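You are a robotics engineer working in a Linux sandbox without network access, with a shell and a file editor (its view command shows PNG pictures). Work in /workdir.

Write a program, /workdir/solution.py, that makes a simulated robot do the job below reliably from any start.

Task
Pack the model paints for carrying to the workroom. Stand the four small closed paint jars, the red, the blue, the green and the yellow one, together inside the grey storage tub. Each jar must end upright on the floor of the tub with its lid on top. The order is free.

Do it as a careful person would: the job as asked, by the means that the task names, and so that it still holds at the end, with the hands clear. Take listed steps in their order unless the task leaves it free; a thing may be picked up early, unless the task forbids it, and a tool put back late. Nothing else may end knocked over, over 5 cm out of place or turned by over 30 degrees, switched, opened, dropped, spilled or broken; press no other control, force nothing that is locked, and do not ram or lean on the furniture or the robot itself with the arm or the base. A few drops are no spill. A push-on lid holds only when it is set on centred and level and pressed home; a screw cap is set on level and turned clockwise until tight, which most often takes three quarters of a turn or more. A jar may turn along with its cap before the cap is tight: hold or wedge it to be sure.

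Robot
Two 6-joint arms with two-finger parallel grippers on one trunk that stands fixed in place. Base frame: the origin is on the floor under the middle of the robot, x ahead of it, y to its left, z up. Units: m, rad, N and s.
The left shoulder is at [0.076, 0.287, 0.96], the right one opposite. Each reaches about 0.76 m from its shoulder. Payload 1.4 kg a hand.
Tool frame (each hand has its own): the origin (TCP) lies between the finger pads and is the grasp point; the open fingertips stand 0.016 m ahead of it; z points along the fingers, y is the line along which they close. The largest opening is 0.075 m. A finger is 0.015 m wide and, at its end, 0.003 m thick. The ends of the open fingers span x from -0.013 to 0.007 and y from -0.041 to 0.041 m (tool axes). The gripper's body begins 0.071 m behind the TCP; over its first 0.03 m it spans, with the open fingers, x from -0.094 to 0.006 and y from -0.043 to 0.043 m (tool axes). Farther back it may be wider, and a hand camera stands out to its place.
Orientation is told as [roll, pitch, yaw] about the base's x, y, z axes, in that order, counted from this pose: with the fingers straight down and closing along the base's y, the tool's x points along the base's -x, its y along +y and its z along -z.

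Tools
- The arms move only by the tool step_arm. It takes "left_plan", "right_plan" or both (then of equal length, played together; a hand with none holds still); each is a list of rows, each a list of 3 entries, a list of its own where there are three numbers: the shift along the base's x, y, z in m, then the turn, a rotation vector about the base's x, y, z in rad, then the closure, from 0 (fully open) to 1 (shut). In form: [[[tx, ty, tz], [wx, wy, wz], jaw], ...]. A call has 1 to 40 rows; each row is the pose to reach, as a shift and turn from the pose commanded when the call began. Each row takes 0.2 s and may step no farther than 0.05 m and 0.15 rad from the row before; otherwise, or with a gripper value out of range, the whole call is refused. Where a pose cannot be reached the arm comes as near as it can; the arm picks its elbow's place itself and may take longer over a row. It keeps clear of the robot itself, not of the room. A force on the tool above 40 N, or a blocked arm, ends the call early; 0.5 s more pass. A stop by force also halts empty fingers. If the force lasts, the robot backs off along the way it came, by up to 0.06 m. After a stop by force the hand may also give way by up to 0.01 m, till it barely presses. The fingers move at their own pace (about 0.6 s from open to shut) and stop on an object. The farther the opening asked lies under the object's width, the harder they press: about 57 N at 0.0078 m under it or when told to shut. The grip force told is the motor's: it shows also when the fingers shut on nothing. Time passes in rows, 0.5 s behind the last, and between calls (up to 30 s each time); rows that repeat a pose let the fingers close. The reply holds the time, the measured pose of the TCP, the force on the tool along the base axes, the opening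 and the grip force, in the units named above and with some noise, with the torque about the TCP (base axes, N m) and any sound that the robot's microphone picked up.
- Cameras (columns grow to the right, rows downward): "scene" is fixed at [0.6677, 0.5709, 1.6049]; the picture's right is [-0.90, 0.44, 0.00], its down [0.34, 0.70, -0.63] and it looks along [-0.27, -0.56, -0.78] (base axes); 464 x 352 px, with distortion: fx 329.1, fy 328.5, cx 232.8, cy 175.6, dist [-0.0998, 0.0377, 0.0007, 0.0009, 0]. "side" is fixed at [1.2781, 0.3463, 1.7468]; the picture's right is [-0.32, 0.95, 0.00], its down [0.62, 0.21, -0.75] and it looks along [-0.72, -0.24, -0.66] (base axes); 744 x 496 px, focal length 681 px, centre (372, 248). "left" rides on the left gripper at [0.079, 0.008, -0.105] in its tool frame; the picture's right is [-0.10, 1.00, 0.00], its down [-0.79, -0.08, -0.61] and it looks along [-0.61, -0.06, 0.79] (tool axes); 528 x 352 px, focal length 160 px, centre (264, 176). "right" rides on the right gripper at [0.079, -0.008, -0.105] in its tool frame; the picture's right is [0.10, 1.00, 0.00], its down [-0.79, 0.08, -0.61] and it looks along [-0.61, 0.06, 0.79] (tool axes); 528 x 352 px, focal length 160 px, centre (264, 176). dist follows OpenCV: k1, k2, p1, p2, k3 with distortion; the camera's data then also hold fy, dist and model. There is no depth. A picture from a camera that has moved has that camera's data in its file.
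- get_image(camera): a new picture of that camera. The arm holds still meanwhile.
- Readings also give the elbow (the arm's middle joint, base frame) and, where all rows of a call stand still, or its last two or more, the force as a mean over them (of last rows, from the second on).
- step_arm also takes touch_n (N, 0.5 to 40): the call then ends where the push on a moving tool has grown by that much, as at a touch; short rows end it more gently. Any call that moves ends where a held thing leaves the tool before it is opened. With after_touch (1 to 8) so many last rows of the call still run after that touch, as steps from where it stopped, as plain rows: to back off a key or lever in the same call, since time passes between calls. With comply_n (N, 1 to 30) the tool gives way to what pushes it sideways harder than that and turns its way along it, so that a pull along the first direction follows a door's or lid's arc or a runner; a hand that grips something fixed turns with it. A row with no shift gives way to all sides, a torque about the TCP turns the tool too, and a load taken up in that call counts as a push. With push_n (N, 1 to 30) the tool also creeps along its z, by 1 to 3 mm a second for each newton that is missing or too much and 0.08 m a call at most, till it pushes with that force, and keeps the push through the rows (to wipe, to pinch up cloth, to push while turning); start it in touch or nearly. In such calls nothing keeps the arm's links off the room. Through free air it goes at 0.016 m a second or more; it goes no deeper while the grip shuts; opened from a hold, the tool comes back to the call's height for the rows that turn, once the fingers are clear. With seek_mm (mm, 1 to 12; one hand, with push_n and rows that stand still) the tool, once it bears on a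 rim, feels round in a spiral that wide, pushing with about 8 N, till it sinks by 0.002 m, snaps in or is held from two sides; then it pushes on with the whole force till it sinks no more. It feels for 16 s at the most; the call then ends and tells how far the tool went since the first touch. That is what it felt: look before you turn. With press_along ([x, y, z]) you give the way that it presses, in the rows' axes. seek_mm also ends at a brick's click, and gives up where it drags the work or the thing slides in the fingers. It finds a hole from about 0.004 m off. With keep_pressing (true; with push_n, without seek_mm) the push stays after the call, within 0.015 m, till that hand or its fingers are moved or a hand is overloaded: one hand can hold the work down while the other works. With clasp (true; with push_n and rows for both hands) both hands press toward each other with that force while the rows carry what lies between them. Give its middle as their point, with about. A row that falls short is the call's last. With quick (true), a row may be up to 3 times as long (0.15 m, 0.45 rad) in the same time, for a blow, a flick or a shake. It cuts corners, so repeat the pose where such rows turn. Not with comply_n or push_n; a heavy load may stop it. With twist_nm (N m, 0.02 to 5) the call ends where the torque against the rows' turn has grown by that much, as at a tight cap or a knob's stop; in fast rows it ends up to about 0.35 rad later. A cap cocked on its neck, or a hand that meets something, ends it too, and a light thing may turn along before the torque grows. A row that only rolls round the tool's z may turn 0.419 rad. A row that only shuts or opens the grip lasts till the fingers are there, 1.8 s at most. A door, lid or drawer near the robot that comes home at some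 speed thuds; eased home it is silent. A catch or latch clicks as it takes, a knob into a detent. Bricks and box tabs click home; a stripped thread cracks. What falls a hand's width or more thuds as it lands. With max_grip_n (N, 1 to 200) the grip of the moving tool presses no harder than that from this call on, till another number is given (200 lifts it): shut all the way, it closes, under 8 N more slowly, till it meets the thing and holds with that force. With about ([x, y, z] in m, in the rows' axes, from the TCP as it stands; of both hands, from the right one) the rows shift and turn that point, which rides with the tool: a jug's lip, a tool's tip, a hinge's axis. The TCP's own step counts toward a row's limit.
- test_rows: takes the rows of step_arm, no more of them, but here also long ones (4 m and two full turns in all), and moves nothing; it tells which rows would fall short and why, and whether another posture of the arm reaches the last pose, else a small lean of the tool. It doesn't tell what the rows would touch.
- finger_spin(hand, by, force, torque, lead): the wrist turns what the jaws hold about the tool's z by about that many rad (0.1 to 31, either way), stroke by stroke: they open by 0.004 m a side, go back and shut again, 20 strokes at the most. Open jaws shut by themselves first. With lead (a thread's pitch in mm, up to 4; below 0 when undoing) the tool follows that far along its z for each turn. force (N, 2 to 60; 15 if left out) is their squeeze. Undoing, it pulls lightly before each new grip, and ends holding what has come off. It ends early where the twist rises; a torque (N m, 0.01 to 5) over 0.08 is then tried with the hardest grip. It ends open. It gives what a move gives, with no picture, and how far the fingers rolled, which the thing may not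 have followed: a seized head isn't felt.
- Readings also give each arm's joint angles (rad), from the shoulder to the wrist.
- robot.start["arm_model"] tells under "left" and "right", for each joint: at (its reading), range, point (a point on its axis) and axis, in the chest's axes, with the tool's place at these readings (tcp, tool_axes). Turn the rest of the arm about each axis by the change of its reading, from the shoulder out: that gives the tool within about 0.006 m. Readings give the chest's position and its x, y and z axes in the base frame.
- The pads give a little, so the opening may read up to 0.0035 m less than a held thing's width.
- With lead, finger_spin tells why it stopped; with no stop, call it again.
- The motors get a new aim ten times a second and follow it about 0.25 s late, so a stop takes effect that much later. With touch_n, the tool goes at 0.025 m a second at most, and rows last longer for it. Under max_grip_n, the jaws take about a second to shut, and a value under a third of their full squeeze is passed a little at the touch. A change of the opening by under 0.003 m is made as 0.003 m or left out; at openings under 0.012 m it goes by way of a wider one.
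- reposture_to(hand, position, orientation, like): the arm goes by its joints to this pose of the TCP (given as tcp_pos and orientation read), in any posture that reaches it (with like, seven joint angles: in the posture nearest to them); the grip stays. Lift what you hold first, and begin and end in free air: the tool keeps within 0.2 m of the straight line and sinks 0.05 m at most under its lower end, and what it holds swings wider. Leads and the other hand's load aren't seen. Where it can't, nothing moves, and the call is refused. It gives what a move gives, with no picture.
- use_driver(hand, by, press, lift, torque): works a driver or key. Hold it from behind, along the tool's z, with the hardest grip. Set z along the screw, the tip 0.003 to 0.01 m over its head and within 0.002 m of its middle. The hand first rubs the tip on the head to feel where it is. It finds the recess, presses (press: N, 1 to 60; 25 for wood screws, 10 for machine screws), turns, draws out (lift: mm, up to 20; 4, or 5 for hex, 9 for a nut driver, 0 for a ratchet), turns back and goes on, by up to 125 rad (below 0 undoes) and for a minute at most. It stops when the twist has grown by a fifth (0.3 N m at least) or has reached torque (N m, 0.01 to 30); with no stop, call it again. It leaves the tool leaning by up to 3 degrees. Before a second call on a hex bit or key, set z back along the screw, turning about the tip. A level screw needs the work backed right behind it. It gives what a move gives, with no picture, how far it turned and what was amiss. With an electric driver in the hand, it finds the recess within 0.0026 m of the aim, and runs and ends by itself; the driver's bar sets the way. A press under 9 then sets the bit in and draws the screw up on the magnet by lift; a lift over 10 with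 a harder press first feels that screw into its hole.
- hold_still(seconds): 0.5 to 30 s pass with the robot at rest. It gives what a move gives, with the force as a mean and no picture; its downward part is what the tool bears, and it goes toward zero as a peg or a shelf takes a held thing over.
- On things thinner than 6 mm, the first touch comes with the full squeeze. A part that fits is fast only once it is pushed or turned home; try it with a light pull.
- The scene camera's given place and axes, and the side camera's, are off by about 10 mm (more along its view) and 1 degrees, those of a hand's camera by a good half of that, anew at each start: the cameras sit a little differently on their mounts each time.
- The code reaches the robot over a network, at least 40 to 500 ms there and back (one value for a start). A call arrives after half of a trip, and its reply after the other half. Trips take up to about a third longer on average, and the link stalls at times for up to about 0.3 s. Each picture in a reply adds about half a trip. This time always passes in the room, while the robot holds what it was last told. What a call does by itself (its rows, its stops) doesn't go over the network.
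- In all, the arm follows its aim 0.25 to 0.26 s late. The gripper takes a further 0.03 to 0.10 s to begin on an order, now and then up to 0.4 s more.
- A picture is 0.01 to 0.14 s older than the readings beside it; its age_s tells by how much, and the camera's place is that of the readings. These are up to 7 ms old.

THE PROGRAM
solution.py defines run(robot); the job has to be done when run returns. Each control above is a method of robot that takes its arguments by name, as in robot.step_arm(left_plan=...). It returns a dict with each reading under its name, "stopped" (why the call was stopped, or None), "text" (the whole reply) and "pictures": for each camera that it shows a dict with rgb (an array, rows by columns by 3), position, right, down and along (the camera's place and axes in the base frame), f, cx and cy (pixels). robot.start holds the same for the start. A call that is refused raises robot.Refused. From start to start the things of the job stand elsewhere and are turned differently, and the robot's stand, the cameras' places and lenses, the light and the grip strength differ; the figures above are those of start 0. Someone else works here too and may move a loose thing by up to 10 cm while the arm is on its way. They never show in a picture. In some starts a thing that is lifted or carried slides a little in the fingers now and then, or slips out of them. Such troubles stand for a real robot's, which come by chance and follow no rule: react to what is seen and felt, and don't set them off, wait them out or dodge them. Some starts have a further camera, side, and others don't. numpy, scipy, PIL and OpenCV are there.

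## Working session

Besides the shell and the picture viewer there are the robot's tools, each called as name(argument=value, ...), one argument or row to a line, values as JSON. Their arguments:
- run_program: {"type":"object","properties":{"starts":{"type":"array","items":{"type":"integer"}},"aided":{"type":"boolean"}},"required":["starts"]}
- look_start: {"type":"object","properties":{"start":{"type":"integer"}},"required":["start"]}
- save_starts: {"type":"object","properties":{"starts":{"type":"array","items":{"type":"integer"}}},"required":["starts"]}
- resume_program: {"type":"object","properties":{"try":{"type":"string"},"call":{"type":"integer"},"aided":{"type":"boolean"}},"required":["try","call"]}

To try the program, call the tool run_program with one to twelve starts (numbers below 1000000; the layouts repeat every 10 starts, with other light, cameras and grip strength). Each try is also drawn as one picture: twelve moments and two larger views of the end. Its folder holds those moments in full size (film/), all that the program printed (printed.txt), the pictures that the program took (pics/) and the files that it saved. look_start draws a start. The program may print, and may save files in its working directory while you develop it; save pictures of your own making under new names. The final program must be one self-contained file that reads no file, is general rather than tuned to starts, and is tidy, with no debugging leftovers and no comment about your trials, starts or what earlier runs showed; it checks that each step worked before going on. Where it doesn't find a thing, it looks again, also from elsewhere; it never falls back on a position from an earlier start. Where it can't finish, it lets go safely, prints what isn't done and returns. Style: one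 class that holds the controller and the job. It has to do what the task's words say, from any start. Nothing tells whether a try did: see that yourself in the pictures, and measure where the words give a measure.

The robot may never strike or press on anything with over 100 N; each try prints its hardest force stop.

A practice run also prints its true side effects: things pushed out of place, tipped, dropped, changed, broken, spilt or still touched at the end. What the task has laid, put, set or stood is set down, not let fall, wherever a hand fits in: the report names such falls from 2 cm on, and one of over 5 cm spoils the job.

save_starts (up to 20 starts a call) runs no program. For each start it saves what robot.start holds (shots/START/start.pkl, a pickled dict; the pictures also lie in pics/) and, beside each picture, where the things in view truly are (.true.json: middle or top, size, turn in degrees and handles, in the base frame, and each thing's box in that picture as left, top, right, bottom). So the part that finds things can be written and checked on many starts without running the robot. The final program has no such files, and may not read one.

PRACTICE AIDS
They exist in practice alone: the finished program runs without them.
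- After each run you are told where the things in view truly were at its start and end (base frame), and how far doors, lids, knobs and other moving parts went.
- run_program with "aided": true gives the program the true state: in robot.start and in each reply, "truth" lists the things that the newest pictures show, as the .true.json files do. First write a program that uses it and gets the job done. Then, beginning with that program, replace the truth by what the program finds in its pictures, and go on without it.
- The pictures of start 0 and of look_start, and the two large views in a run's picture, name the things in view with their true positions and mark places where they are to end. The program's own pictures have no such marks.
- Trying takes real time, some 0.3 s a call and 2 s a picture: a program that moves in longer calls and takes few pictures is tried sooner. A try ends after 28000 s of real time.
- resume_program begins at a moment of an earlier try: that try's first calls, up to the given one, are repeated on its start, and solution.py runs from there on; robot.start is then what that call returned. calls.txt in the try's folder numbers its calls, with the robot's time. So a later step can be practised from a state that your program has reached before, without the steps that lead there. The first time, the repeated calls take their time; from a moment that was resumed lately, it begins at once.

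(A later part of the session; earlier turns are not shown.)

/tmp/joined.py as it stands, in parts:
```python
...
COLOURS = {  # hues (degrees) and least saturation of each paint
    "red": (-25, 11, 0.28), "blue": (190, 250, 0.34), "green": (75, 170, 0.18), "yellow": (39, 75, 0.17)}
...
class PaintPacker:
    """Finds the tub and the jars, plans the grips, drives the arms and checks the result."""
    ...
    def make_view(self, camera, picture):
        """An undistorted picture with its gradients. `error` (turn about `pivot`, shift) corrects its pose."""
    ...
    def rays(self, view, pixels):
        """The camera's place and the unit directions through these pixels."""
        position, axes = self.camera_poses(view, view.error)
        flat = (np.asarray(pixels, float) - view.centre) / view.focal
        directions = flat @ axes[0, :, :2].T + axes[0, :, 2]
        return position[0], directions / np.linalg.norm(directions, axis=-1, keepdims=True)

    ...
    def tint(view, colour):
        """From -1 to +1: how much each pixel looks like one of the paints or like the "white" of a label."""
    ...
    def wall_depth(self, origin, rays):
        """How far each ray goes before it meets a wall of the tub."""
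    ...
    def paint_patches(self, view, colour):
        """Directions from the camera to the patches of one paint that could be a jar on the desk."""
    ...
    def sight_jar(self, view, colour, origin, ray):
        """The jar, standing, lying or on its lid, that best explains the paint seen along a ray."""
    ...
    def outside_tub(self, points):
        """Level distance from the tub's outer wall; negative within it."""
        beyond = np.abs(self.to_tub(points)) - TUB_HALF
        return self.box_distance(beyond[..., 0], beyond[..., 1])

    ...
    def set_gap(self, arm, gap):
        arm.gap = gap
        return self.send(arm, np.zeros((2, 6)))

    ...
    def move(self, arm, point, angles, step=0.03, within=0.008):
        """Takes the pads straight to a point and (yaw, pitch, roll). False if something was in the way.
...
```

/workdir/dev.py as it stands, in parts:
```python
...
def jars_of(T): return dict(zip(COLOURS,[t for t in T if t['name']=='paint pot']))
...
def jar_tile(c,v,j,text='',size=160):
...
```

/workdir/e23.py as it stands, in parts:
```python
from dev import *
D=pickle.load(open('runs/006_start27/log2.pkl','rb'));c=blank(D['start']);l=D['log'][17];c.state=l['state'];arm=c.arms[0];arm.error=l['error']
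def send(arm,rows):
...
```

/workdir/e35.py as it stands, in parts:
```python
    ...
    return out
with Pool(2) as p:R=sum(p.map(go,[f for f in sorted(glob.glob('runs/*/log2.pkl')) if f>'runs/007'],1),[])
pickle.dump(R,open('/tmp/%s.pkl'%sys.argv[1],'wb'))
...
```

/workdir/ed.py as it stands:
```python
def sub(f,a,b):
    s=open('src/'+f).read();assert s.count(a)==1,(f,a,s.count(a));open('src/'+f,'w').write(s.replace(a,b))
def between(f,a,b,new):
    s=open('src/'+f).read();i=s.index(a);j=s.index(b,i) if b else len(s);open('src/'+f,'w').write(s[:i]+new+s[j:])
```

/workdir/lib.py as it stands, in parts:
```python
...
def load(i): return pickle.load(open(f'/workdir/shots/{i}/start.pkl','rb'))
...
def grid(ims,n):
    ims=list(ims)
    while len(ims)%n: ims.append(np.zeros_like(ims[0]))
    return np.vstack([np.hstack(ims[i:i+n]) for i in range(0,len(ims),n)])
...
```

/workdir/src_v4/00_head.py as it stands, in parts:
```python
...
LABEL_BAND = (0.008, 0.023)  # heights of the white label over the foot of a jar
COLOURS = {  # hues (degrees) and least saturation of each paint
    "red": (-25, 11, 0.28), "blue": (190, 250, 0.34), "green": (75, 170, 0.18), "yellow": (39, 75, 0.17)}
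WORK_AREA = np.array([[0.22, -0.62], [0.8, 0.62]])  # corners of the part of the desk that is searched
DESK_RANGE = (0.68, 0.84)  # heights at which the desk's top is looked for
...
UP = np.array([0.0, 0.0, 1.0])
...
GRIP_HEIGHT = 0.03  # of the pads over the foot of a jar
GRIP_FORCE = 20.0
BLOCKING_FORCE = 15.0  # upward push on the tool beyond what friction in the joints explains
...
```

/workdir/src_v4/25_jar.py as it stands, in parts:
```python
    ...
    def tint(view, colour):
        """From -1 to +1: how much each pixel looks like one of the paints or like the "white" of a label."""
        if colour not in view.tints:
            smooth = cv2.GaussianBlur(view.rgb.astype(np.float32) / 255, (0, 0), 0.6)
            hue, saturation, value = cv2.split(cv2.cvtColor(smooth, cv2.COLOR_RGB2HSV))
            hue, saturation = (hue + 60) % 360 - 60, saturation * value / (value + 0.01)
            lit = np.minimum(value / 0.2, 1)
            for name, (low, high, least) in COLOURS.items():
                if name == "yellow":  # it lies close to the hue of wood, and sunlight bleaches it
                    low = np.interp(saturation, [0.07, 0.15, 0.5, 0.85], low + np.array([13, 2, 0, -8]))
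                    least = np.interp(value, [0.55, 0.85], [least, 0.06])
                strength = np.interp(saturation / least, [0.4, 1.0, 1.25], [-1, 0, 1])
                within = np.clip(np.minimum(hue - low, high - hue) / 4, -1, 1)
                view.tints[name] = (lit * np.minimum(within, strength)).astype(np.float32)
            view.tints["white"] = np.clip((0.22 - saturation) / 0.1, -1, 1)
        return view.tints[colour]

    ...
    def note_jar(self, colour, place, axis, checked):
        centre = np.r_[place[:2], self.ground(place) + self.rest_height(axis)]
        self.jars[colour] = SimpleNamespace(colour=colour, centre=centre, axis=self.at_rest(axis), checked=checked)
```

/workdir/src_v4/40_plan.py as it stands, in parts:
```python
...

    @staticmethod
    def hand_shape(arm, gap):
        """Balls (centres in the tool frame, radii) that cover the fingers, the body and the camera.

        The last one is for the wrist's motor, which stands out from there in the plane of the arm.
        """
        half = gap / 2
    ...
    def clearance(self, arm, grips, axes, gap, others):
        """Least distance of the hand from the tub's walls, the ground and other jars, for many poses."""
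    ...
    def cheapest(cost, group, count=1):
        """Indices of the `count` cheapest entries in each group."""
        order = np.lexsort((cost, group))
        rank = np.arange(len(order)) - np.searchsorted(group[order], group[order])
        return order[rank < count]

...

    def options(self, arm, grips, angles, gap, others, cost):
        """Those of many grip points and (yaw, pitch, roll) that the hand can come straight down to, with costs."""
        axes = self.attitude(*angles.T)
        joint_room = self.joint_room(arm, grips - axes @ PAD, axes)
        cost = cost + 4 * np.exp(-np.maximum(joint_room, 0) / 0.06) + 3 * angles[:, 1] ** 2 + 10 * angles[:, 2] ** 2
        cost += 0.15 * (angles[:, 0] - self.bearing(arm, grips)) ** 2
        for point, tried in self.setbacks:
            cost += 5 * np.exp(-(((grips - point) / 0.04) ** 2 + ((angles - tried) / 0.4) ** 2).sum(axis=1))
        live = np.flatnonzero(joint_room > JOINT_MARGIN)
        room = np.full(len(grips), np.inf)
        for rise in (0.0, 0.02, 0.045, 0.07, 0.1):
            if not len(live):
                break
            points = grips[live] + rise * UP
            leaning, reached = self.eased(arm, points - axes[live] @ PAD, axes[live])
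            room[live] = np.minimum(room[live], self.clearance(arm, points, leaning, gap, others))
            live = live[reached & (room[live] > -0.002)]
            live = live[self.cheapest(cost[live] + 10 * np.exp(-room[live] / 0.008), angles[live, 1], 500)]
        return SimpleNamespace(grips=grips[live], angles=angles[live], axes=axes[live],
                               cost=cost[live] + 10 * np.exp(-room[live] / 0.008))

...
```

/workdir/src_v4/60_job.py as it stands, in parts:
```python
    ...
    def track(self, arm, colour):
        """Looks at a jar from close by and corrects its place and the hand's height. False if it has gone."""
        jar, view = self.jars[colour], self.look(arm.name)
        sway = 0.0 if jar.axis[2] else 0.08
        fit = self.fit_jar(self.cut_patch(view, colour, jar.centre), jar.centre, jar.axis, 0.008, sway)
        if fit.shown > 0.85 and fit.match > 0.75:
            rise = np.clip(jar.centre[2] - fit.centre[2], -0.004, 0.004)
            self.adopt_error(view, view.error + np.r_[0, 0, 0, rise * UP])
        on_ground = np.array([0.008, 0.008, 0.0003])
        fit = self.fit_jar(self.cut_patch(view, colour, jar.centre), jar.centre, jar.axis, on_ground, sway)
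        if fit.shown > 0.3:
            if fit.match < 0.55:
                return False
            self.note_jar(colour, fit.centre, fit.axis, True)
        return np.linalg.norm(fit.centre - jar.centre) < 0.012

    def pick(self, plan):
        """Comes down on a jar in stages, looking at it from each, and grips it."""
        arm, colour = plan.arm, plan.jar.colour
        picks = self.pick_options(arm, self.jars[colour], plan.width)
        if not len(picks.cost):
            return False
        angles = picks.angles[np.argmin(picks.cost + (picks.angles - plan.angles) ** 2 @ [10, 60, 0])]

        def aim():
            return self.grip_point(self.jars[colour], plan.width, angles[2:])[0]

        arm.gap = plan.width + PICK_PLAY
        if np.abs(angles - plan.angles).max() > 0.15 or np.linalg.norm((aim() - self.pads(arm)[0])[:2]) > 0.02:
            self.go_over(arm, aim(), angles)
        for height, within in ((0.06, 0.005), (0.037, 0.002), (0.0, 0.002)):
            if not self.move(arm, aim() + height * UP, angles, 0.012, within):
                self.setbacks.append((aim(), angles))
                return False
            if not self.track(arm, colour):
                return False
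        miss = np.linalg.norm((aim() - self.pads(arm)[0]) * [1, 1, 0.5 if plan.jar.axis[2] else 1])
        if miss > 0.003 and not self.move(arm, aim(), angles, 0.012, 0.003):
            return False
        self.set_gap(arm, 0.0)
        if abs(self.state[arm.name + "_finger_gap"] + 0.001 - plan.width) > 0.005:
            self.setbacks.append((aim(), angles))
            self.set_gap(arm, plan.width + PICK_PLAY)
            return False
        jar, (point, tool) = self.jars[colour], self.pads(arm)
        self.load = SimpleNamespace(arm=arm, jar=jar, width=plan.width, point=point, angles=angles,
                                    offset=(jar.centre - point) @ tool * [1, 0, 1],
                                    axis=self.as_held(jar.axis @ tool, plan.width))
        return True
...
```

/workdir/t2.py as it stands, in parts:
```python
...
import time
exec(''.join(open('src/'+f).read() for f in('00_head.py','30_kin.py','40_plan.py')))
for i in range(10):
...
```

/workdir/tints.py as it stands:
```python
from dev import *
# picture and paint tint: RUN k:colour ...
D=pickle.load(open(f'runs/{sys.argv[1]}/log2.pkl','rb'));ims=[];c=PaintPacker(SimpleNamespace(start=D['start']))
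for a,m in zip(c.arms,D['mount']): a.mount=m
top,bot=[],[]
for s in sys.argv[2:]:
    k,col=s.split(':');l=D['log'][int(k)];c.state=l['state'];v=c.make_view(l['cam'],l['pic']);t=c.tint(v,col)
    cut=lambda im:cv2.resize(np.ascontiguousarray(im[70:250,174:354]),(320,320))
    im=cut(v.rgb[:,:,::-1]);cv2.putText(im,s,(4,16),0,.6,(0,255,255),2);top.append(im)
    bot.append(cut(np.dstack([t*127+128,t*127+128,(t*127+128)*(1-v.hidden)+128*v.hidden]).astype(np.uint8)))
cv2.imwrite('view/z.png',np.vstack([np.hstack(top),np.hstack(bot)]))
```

View /workdir/view/z.png

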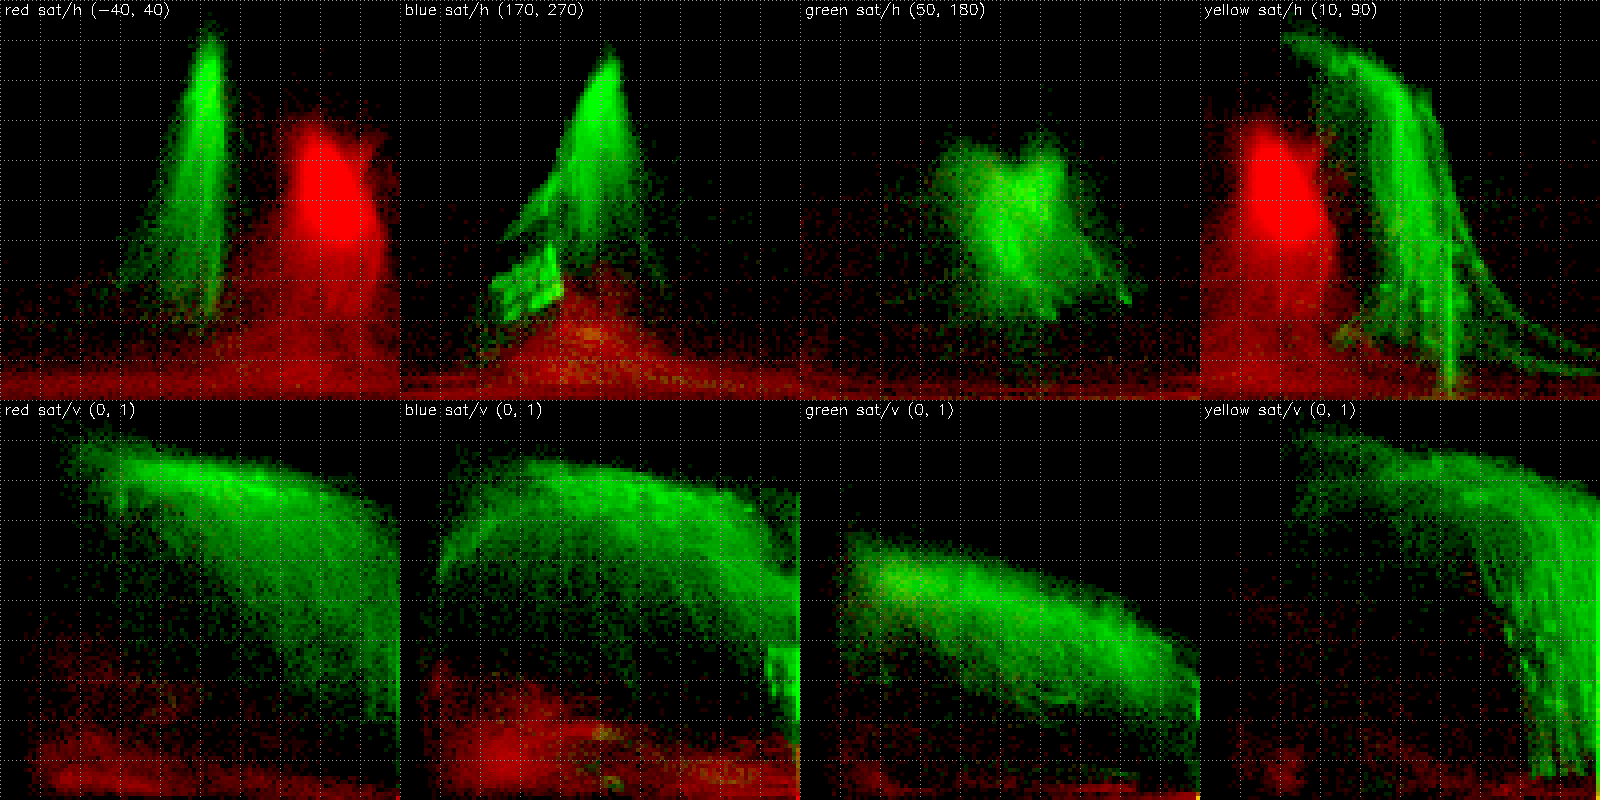

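```bash
cd /workdir && export OMP_NUM_THREADS=1 OPENBLAS_NUM_THREADS=1 && cat > e37.py <<'E'
from dev import *
from multiprocessing import Pool
def go(f):
    D=pickle.load(open(f,'rb'));c=PaintPacker(SimpleNamespace(start=D['start']));H={k:np.zeros((100,100)) for k in COLOURS}
    for a,m in zip(c.arms,D['mount']): a.mount=m
    c.tub,c.desk=D['tub'],D['desk']
    for l in D['log']:
        c.state=l['state'];v=c.make_view(l['cam'],l['pic']);v.error=l['error'];h,w=v.rgb.shape[:2]
        px=np.stack(np.meshgrid(np.arange(0,w,2),np.arange(0,h,2)),-1).reshape(-1,2);o,r=c.rays(v,px)
        P=o+r*((c.desk-o[2])/np.minimum(r[:,2],-.01))[:,None]
        m=(np.isfinite(c.wall_depth(o,r))&(o[2]+np.minimum(c.wall_depth(o,r),9)*r[:,2]>c.desk))|((P[:,0]>.36)&(P[:,0]<.58)&(abs(P[:,1])<.36))|(c.outside_tub(P)<0)
        hsv=cv2.cvtColor(cv2.GaussianBlur(v.rgb.astype(np.float32)/255,(0,0),.6),cv2.COLOR_RGB2HSV);hsv[...,0]=(hsv[...,0]+60)%360-60
        for col in COLOURS:
            near=cv2.dilate((c.tint(v,col)>.8).astype(np.uint8),np.ones((61,61)))+(v.hidden>0)
            x=hsv[::2,::2].reshape(-1,3)[m&(near[::2,::2].ravel()==0)];x=x[(x[:,0]>COLOURS[col][0])&(x[:,0]<COLOURS[col][1])]
            H[col]+=np.histogram2d(1-x[:,1]*2,x[:,2],100,[(0,1),(0,1)])[0]
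    return H
with Pool(2) as p:R=p.map(go,[f for f in sorted(glob.glob('runs/*/log2.pkl')) if f>'runs/006'],1)
ims=[]
for col in COLOURS:
    im=cv2.resize((np.log1p(sum(r[col] for r in R))*25).clip(0,255).astype(np.uint8),(400,400),interpolation=0)
    for t in range(0,400,40): im[t,::4]=160;im[::4,t]=160
    cv2.putText(im,col+' sat 0-.5 / v',(4,14),0,.5,255,1);ims.append(im)
cv2.imwrite('view/z.png',np.hstack(ims))
E
time python3 e37.py
```

```text
real	1m19.311s
user	2m32.071s
sys	0m1.824s
```

View /workdir/view/z.png

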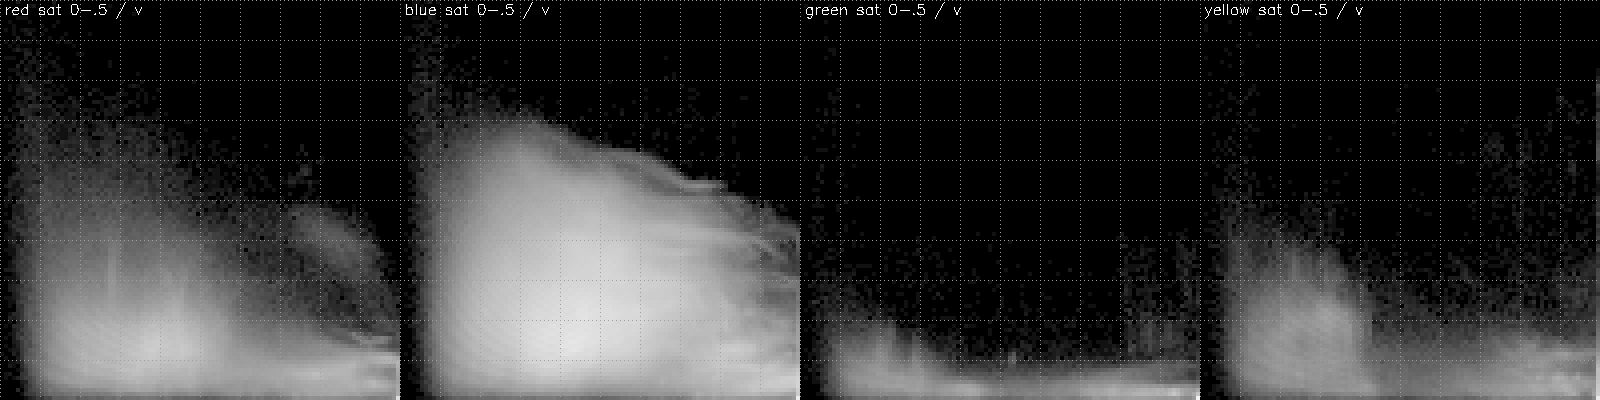

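```bash
cd /workdir && export OMP_NUM_THREADS=1 OPENBLAS_NUM_THREADS=1 && cat > /tmp/p.py <<'E'
import sys;sys.path.insert(0,'/workdir')
from ed import *
between('00_head.py','COLOURS = {','WORK_AREA','''COLOURS = {  # hues (degrees) of each paint, and its least saturation in shade and where sunlight bleaches it
    "red": (-25, 11, (0.28, 0.24)), "blue": (186, 250, (0.34, 0.22)),
    "green": (75, 170, (0.18, 0.11)), "yellow": (39, 75, (0.17, 0.06))}
''')
between('25_jar.py','            for name, (low, high, least) in','                strength =','''            for name, (low, high, limits) in COLOURS.items():
                if name == "yellow":  # it lies close to the hue of wood, but is stronger where it turns orange
                    low = np.interp(saturation, [0.07, 0.15, 0.5, 0.76, 0.86], low + np.array([13, 2, 0, -6, -15]))
                least = np.interp(value, [0.55, 0.88], limits)
''')
between('60_job.py','''        if fit.shown > 0.3:
            if fit.match''','    def pick(','''        if fit.shown > 0.3 and fit.match > 0.55:
            self.note_jar(colour, fit.centre, fit.axis, True)
        return (fit.shown < 0.3 or fit.match > 0.2) and np.linalg.norm(fit.centre - jar.centre) < 0.012

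''')
sub('60_job.py','''            if not self.move(arm, aim() + height * UP, angles, 0.012, within):
                self.setbacks.append((aim(), angles))
                return False
            if not self.track(arm, colour):
                return False
''','''            if not (self.move(arm, aim() + height * UP, angles, 0.012, within) and self.track(arm, colour)):
                self.setbacks.append((aim(), angles))
                return False
''')
sub('60_job.py','''abs(self.state[arm.name + "_finger_gap"] + 0.001 - plan.width) > 0.005''','''not -0.006 < self.state[arm.name + "_finger_gap"] - plan.width < 0.008''')
sub('00_head.py','GRIP_FORCE = 20.0','GRIP_FORCE = 30.0')
sub('40_plan.py','''            live = live[reached & (room[live] > -0.002)]
            live = live[self.cheapest(cost[live] + 10 * np.exp(-room[live] / 0.008), angles[live, 1], 500)]
''','''            live = live[reached & (room[live] > -0.007)]
            live = live[self.cheapest(cost[live] + self.tightness(room[live]), angles[live, 1], 500)]
''')
sub('40_plan.py','''cost=cost[live] + 10 * np.exp(-room[live] / 0.008))''','''cost=cost[live] + self.tightness(room[live]))''')
sub('40_plan.py','''    def options(self''','''    @staticmethod
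    def tightness(room):
        """Cost of a clearance. Using up the safety margin round the hand is a last resort."""
        return 10 * np.exp(-room / 0.008) + 5000 * np.maximum(-0.002 - room, 0)

    def options(self''')
E
python3 /tmp/p.py; python3 e35.py new; grep -h -A1 "set_gap.* 0.000" runs/00[89]*/out.txt runs/01*/out.txt | grep -c "set_gap.* 0.0[67]"; grep -h "gap 0.0[45][0-9]*$" runs/00[89]*/out.txt runs/01*/out.txt | grep " 0.025 =>" | awk '{print $NF}' | sort | uniq -c | tr '\n' ' '; head -30 e29.py; head -30 e31.py
```

```text
red 206 [0.73 0.76 0.81 0.85 0.89]
blue 248 [0.47 0.78 0.83 0.88 0.89]
green 213 [0.59 0.66 0.75 0.83 0.89]
yellow 220 [0.57 0.72 0.78 0.84 0.87]
[('008_start42', 49, 'g', 0.59), ('008_start43', 21, 'b', 0.47), ('009_start44', 62, 'g', 0.68), ('009_start52', 42, 'y', 0.57), ('010_start66', 63, 'g', 0.64), ('010_start66', 64, 'g', 0.65)]
1
      3 0.0483       1 0.0485       1 0.0493       4 0.0519 # posture margins against the truth
from dev import *
from multiprocessing import Pool
def go(name):
    R=[]
    for c,k,v,l in records2(name):
        T=l['truth'] or [];J=[t for t in T if t['name']=='paint pot'];tub=tub_of(T)
        if len(J)<4 or tub is None or 'track' in l['tag'] or (name=='008_start43' and 60<k<150): continue
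        for col,t in zip(COLOURS,J):
            p=np.array(t['centre'])
            if p[2]>.79: continue
            d=c.wrap(2*(c.tub[2]-tub[2]))/2;q=np.r_[c.tub[:2],c.desk-.756]+Rot.from_euler('z',d).apply(p-np.r_[tub[:2],0])
            if (t['tilt']==0 and (k+list(COLOURS).index(col))%2): continue
            o,rays=c.paint_patches(v,col)
            rays=[r for r in rays if np.linalg.norm(np.cross(q-o,r))<.03]
            if not rays: continue
            fits=[];f0=c.fit_jar;c.fit_jar=lambda *a,**kw:(fits.append(f0(*a,**kw)),fits[-1])[1]
            global ALWAYS
            f=c.sight_jar(v,col,o,rays[0]);del c.fit_jar
            up=fits[0];fa=max(fits[2:4],key=lambda f:f.value,default=None)
            m=fa.value-up.value if fa else -99
            R.append(dict(name=name,k=k,col=col,tilt=t['tilt'],tub=c.outside_tub(q)<0,dist=np.linalg.norm(q-o),hand=bool(v.arm),m=m,f=f,err=np.linalg.norm((f.centre-q)[:2]),
              im=np.hstack([jar_tile(c,v,g,'%s %d t%d\nv%.0f m%.2f l%.2f s%.2f'%(name[-2:],k,t['tilt'],g.value,g.match,g.label,g.shown),150) for g in (up,fa or up)])))
    return R
if __name__=='__main__':
    with Pool(2) as p:R=sum(p.map(go,[f.split('/')[1] for a in sys.argv[1:] for f in sorted(glob.glob(f'runs/{a}_*/log2.pkl'))],1),[])
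    pickle.dump(R,open('/tmp/post.pkl','wb'))
    for tub in(0,1):
      for near in(1,0):
        for ly in(0,1):
# false candidates
from dev import *
from multiprocessing import Pool
def go(name):
    R=[]
    for c,k,v,l in records2(name):
        T=l['truth'] or [];J=[t for t in T if t['name']=='paint pot']
        if len(J)<4 or l['tag'] not in('look_around','approach','','approach/look_around') or k>60: continue
        for col,t in zip(COLOURS,J):
            q=np.array(t['centre']);o,rays=c.paint_patches(v,col)
            for r in rays:
                if np.linalg.norm(np.cross(q-o,r))<.06: continue
                f=c.sight_jar(v,col,o,r)
                if f.merit>.1: R.append(dict(name=name,k=k,col=col,f=f,im=jar_tile(c,v,f,'%s %d %s %.2f\nm%.2f l%.2f s%.2f'%(name[-2:],k,col,f.merit,f.match,f.label,f.shown),150)))
    return R
with Pool(2) as p:R=sum(p.map(go,[f.split('/')[1] for a in sys.argv[1:] for f in sorted(glob.glob(f'runs/{a}_*/log2.pkl'))],1),[])
R.sort(key=lambda x:-x['f'].merit);print(len(R));cv2.imwrite('view/z.png',grid([x['im'] for x in R[:24]],8))
```

```bash
cd /workdir && export OMP_NUM_THREADS=1 OPENBLAS_NUM_THREADS=1 && time python3 e31.py 014 009; cp view/z.png view/z1.png; python3 tints.py 008_start43 21:blue 20:blue; cp view/z.png view/za.png;  python3 tints.py 009_start52 42:yellow 41:yellow; python3 -c "
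import cv2,numpy as np
a=np.hstack([cv2.imread('view/za.png'),cv2.imread('view/z.png')]);b=cv2.imread('view/z1.png');a=cv2.resize(a,(800,400));a=np.pad(a,((0,0),(0,b.shape[1]-800),(0,0)));cv2.imwrite('view/z.png',np.vstack([b,a]))"
```

```text
100
real	3m5.204s
user	5m41.637s
sys	0m23.299s
```

View /workdir/view/z.png

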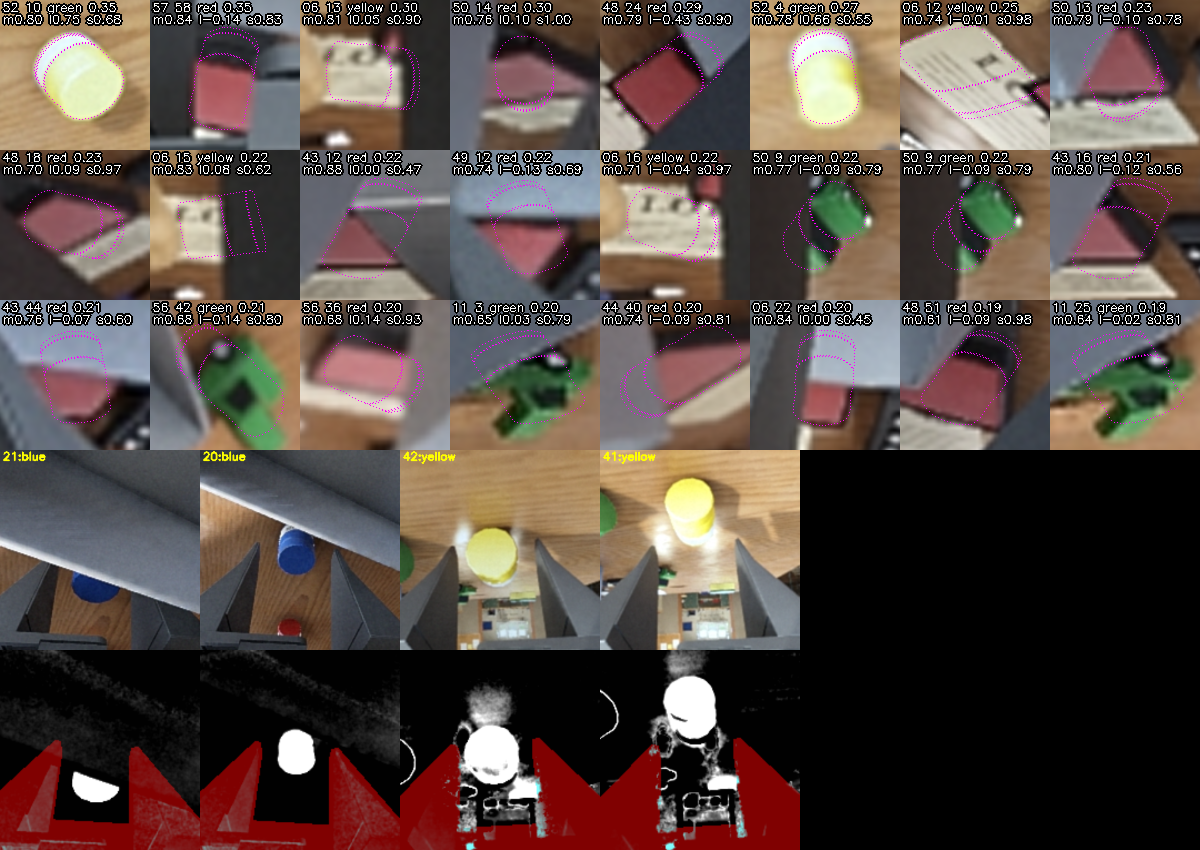

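```bash
cd /workdir && export OMP_NUM_THREADS=1 OPENBLAS_NUM_THREADS=1 && python3 - <<'E'
from ed import *
sub('00_head.py','''"green": (75, 170, (0.18, 0.11)), "yellow": (39, 75, (0.17, 0.06))}''','''"green": (80, 170, (0.18, 0.18)), "yellow": (39, 78, (0.17, 0.06))}''')
E
python3 e35.py new; cat > e38.py <<'E'
# replay the first look-around of every logged try: each jar's error and its lead over the best false candidate
from dev import *
from multiprocessing import Pool
lay=pickle.load(open('/tmp/lay.pkl','rb'))
def go(f):
    D=pickle.load(open(f,'rb'));c=PaintPacker(SimpleNamespace(start=D['start']));c.tub,c.desk=D['tub'],D['desk'];V=[]
    for a,m in zip(c.arms,D['mount']): a.mount=m
    for l in D['log'][2:6]:
        if l['cam']=='side' or l['tag']!='look_around': continue
        c.state=l['state'];v=c.make_view(l['cam'],l['pic']);v.error=l['error'];V.append(v)
    n=int(f.split('start')[1].split('/')[0]);out=[]
    for col,t in jars_of(lay[n%10]).items():
        S=[c.sight_jar(v,col,o,r) for v in V for o,rs in [c.paint_patches(v,col)] for r in rs]
        d=np.array([np.linalg.norm((s.centre-t['centre'])[:2]) for s in S]);m=np.array([max(s.merit,0) for s in S])
        out.append((n,col,round(float(np.linalg.norm(m[d<.03],4)),2) if (d<.03).any() else 0,round(float(m[d>.03].max(initial=0)),2)))
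    return out
with Pool(2) as p:R=sum(p.map(go,[f for f in sorted(glob.glob('runs/*/log2.pkl')) if f>'runs/007'],1),[])
R.sort(key=lambda r:r[2]-r[3]);print(len(R),R[:12]);R.sort(key=lambda r:r[2]);print(R[:8])
E
time python3 e38.py
```

```text
red 206 [0.73 0.76 0.81 0.85 0.89]
blue 248 [0.47 0.78 0.83 0.88 0.89]
green 213 [0.42 0.66 0.75 0.83 0.89]
yellow 220 [0.57 0.72 0.78 0.84 0.87]
[('008_start42', 49, 'g', 0.42), ('008_start43', 21, 'b', 0.47), ('009_start52', 42, 'y', 0.57), ('010_start66', 63, 'g', 0.65), ('010_start66', 64, 'g', 0.66)]
176 [(43, 'blue', 0.52, 0.43), (43, 'blue', 0.52, 0.43), (29, 'yellow', 0.46, 0.3), (65, 'yellow', 0.43, 0.23), (41, 'yellow', 0.44, 0.18), (27, 'yellow', 0.48, 0.2), (52, 'yellow', 0.35, 0.06), (57, 'green', 0.42, 0.11), (63, 'yellow', 0.44, 0.13), (49, 'yellow', 0.47, 0.15), (33, 'yellow', 0.54, 0.22), (47, 'green', 0.38, 0.05)]
[(52, 'yellow', 0.35, 0.06), (44, 'yellow', 0.37, 0.0), (47, 'green', 0.38, 0.05), (56, 'yellow', 0.38, 0.0), (44, 'yellow', 0.39, 0.0), (64, 'yellow', 0.39, 0.0), (66, 'yellow', 0.39, 0.0), (68, 'yellow', 0.39, 0.0)]
real	2m23.471s
user	4m19.197s
sys	0m21.186s
```

```bash
cd /workdir && export OMP_NUM_THREADS=1 OPENBLAS_NUM_THREADS=1 && python3 e33.py desk 26 25 | head -12 | cut -c1-200
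```

```text
4 g [0.71 0.18] h-154 d[22. 57.]: gD_E(55>5 c58) gD(45>-35 c20) gT(40>45 c5)
6 b [ 0.62 -0.08] h137 d[27. 56.]: bD_E(55>0 c65) bT(45>-35 c14)
11 r [ 0.6  -0.14] h-159 d[28. 62.]: rD_E(-35>0 c42) rT(45>-30 c14)
12 g [0.65 0.16] h19 d[40. 21.]: gD_E(50>-5 c29) gT(45>-30 c16)
16 g [0.61 0.08] h172 d[24. 63.]: FAIL
19 g [0.64 0.14] h11 d[59. 21.]: gD_E(50>-10 c31) gT(40>-40 c13)
24 b [ 0.61 -0.17] h162 d[18. 30.]: bD_E(-10>-20 c29) bD_E(-20>-20 c33) bT(50>-30 c35)
time 3.2187804601131345 MB 142 fails 1
[np.float64(9.8), np.float64(18.5), np.float64(9.9), np.float64(8.2), np.float64(58.3), np.float64(18.1), np.float64(64.6), np.float64(14.6), np.float64(10.5), np.float64(16.7), np.float64(7.4), np.fl
```

```bash
cd /workdir && export OMP_NUM_THREADS=1 OPENBLAS_NUM_THREADS=1 && cat > e39.py <<'E'
from dev import *
ims=[]
for name,col in(('009_start43','blue'),('007_start29','yellow')):
    D=pickle.load(open('runs/%s/log2.pkl'%name,'rb'));c=PaintPacker(SimpleNamespace(start=D['start']));c.tub,c.desk=D['tub'],D['desk']
    for a,m in zip(c.arms,D['mount']): a.mount=m
    for l in D['log'][2:6]:
        c.state=l['state'];v=c.make_view(l['cam'],l['pic']);v.error=l['error'];o,rs=c.paint_patches(v,col)
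        for r in rs:
            f=c.sight_jar(v,col,o,r)
            if f.merit>.1: print(name,v.name,f.centre.round(3),f.axis.round(1),round(f.merit,2));ims.append(jar_tile(c,v,f,'%s %.2f'%(v.name,f.merit),150))
cv2.imwrite('view/z.png',grid(ims,8))
E
python3 e39.py
```

```text
009_start43 scene [ 0.431 -0.275  0.767] [ 1.  -0.2  0. ] 0.43
009_start43 right [ 0.456 -0.281  0.778] [0. 0. 1.] 0.52
009_start43 right [ 0.455 -0.283  0.778] [0. 0. 1.] 0.53
007_start29 scene [0.385 0.171 0.774] [1.  0.2 0. ] 0.3
007_start29 left [0.414 0.18  0.784] [0. 0. 1.] 0.46
007_start29 side [0.412 0.178 0.773] [ 0.5 -0.8  0.2] 0.24
```

View /workdir/view/z.png

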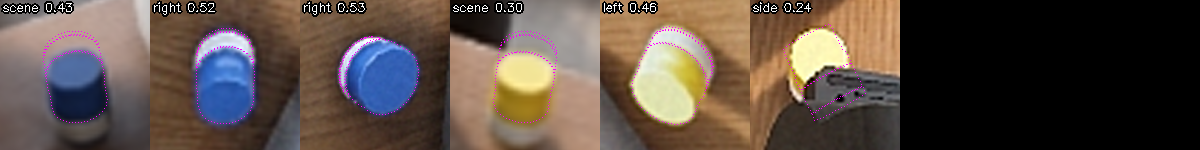

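```bash
cd /workdir && cat src/*.py trace.py > solution.py && python3 -m py_compile solution.py
cat exp_drop.py
```

```text
def EXPERIMENT(c):
    """Topples some jars on the desk or in the tub, then runs the job."""
    rng=np.random.default_rng(int(abs(c.state['right_tcp_pos'][1])*1e4)+int(c.state['pictures']['scene']['f']*100))
    if rng.random()<.6 and 'side' in c.cameras: c.cameras.remove('side');print('no side')
    c.calibrate();c.look_around();todo=list(COLOURS)
    for where in MODES:
        for _ in range(3):
            plan=c.next_plan([c.jars[k] for k in todo if k in c.jars])
            if c.approach(plan) and c.pick(plan): break
            c.rise(plan.arm);c.glance(plan.arm,plan.jar.colour)
        arm=plan.arm;todo.remove(plan.jar.colour);p=np.degrees(c.load.angles[1])
        if c.rise(arm,c.load.angles) and c.check_load(c.look(arm.name)):
            spots=c.tub_spots() if where=='tub' else c.desk_spots()
            ways=c.place_options(arm,spots,[q for q in(p+42,p+48,p-42) if q<60],c.load.width,True,c.others([c.load.jar]))
            ok=np.flatnonzero((ways.cost<ways.cost.min()+2)&(ways.grips[:,0]>.42)&(ways.grips[:,1]*arm.side>-.1))
            k=rng.choice(ok) if len(ok) else ways.cost.argmin();g,a=ways.grips[k],ways.angles[k]
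            if c.carry_to(g,a):
                c.look_from(arm);c.move(arm,np.r_[g[:2],c.ground(g)+c.hang(a)+rng.uniform(.01,.03)],a,.015,.004)
        c.set_gap(arm,.056);c.load=None;c.note_jar(plan.jar.colour,c.pads(arm)[0],UP,False);c.rise(arm);c.glance(arm,plan.jar.colour)
    c.say('=========');c.jars={};c.misses={k:[] for k in COLOURS};c.calibrate=lambda:None;c.run()
```

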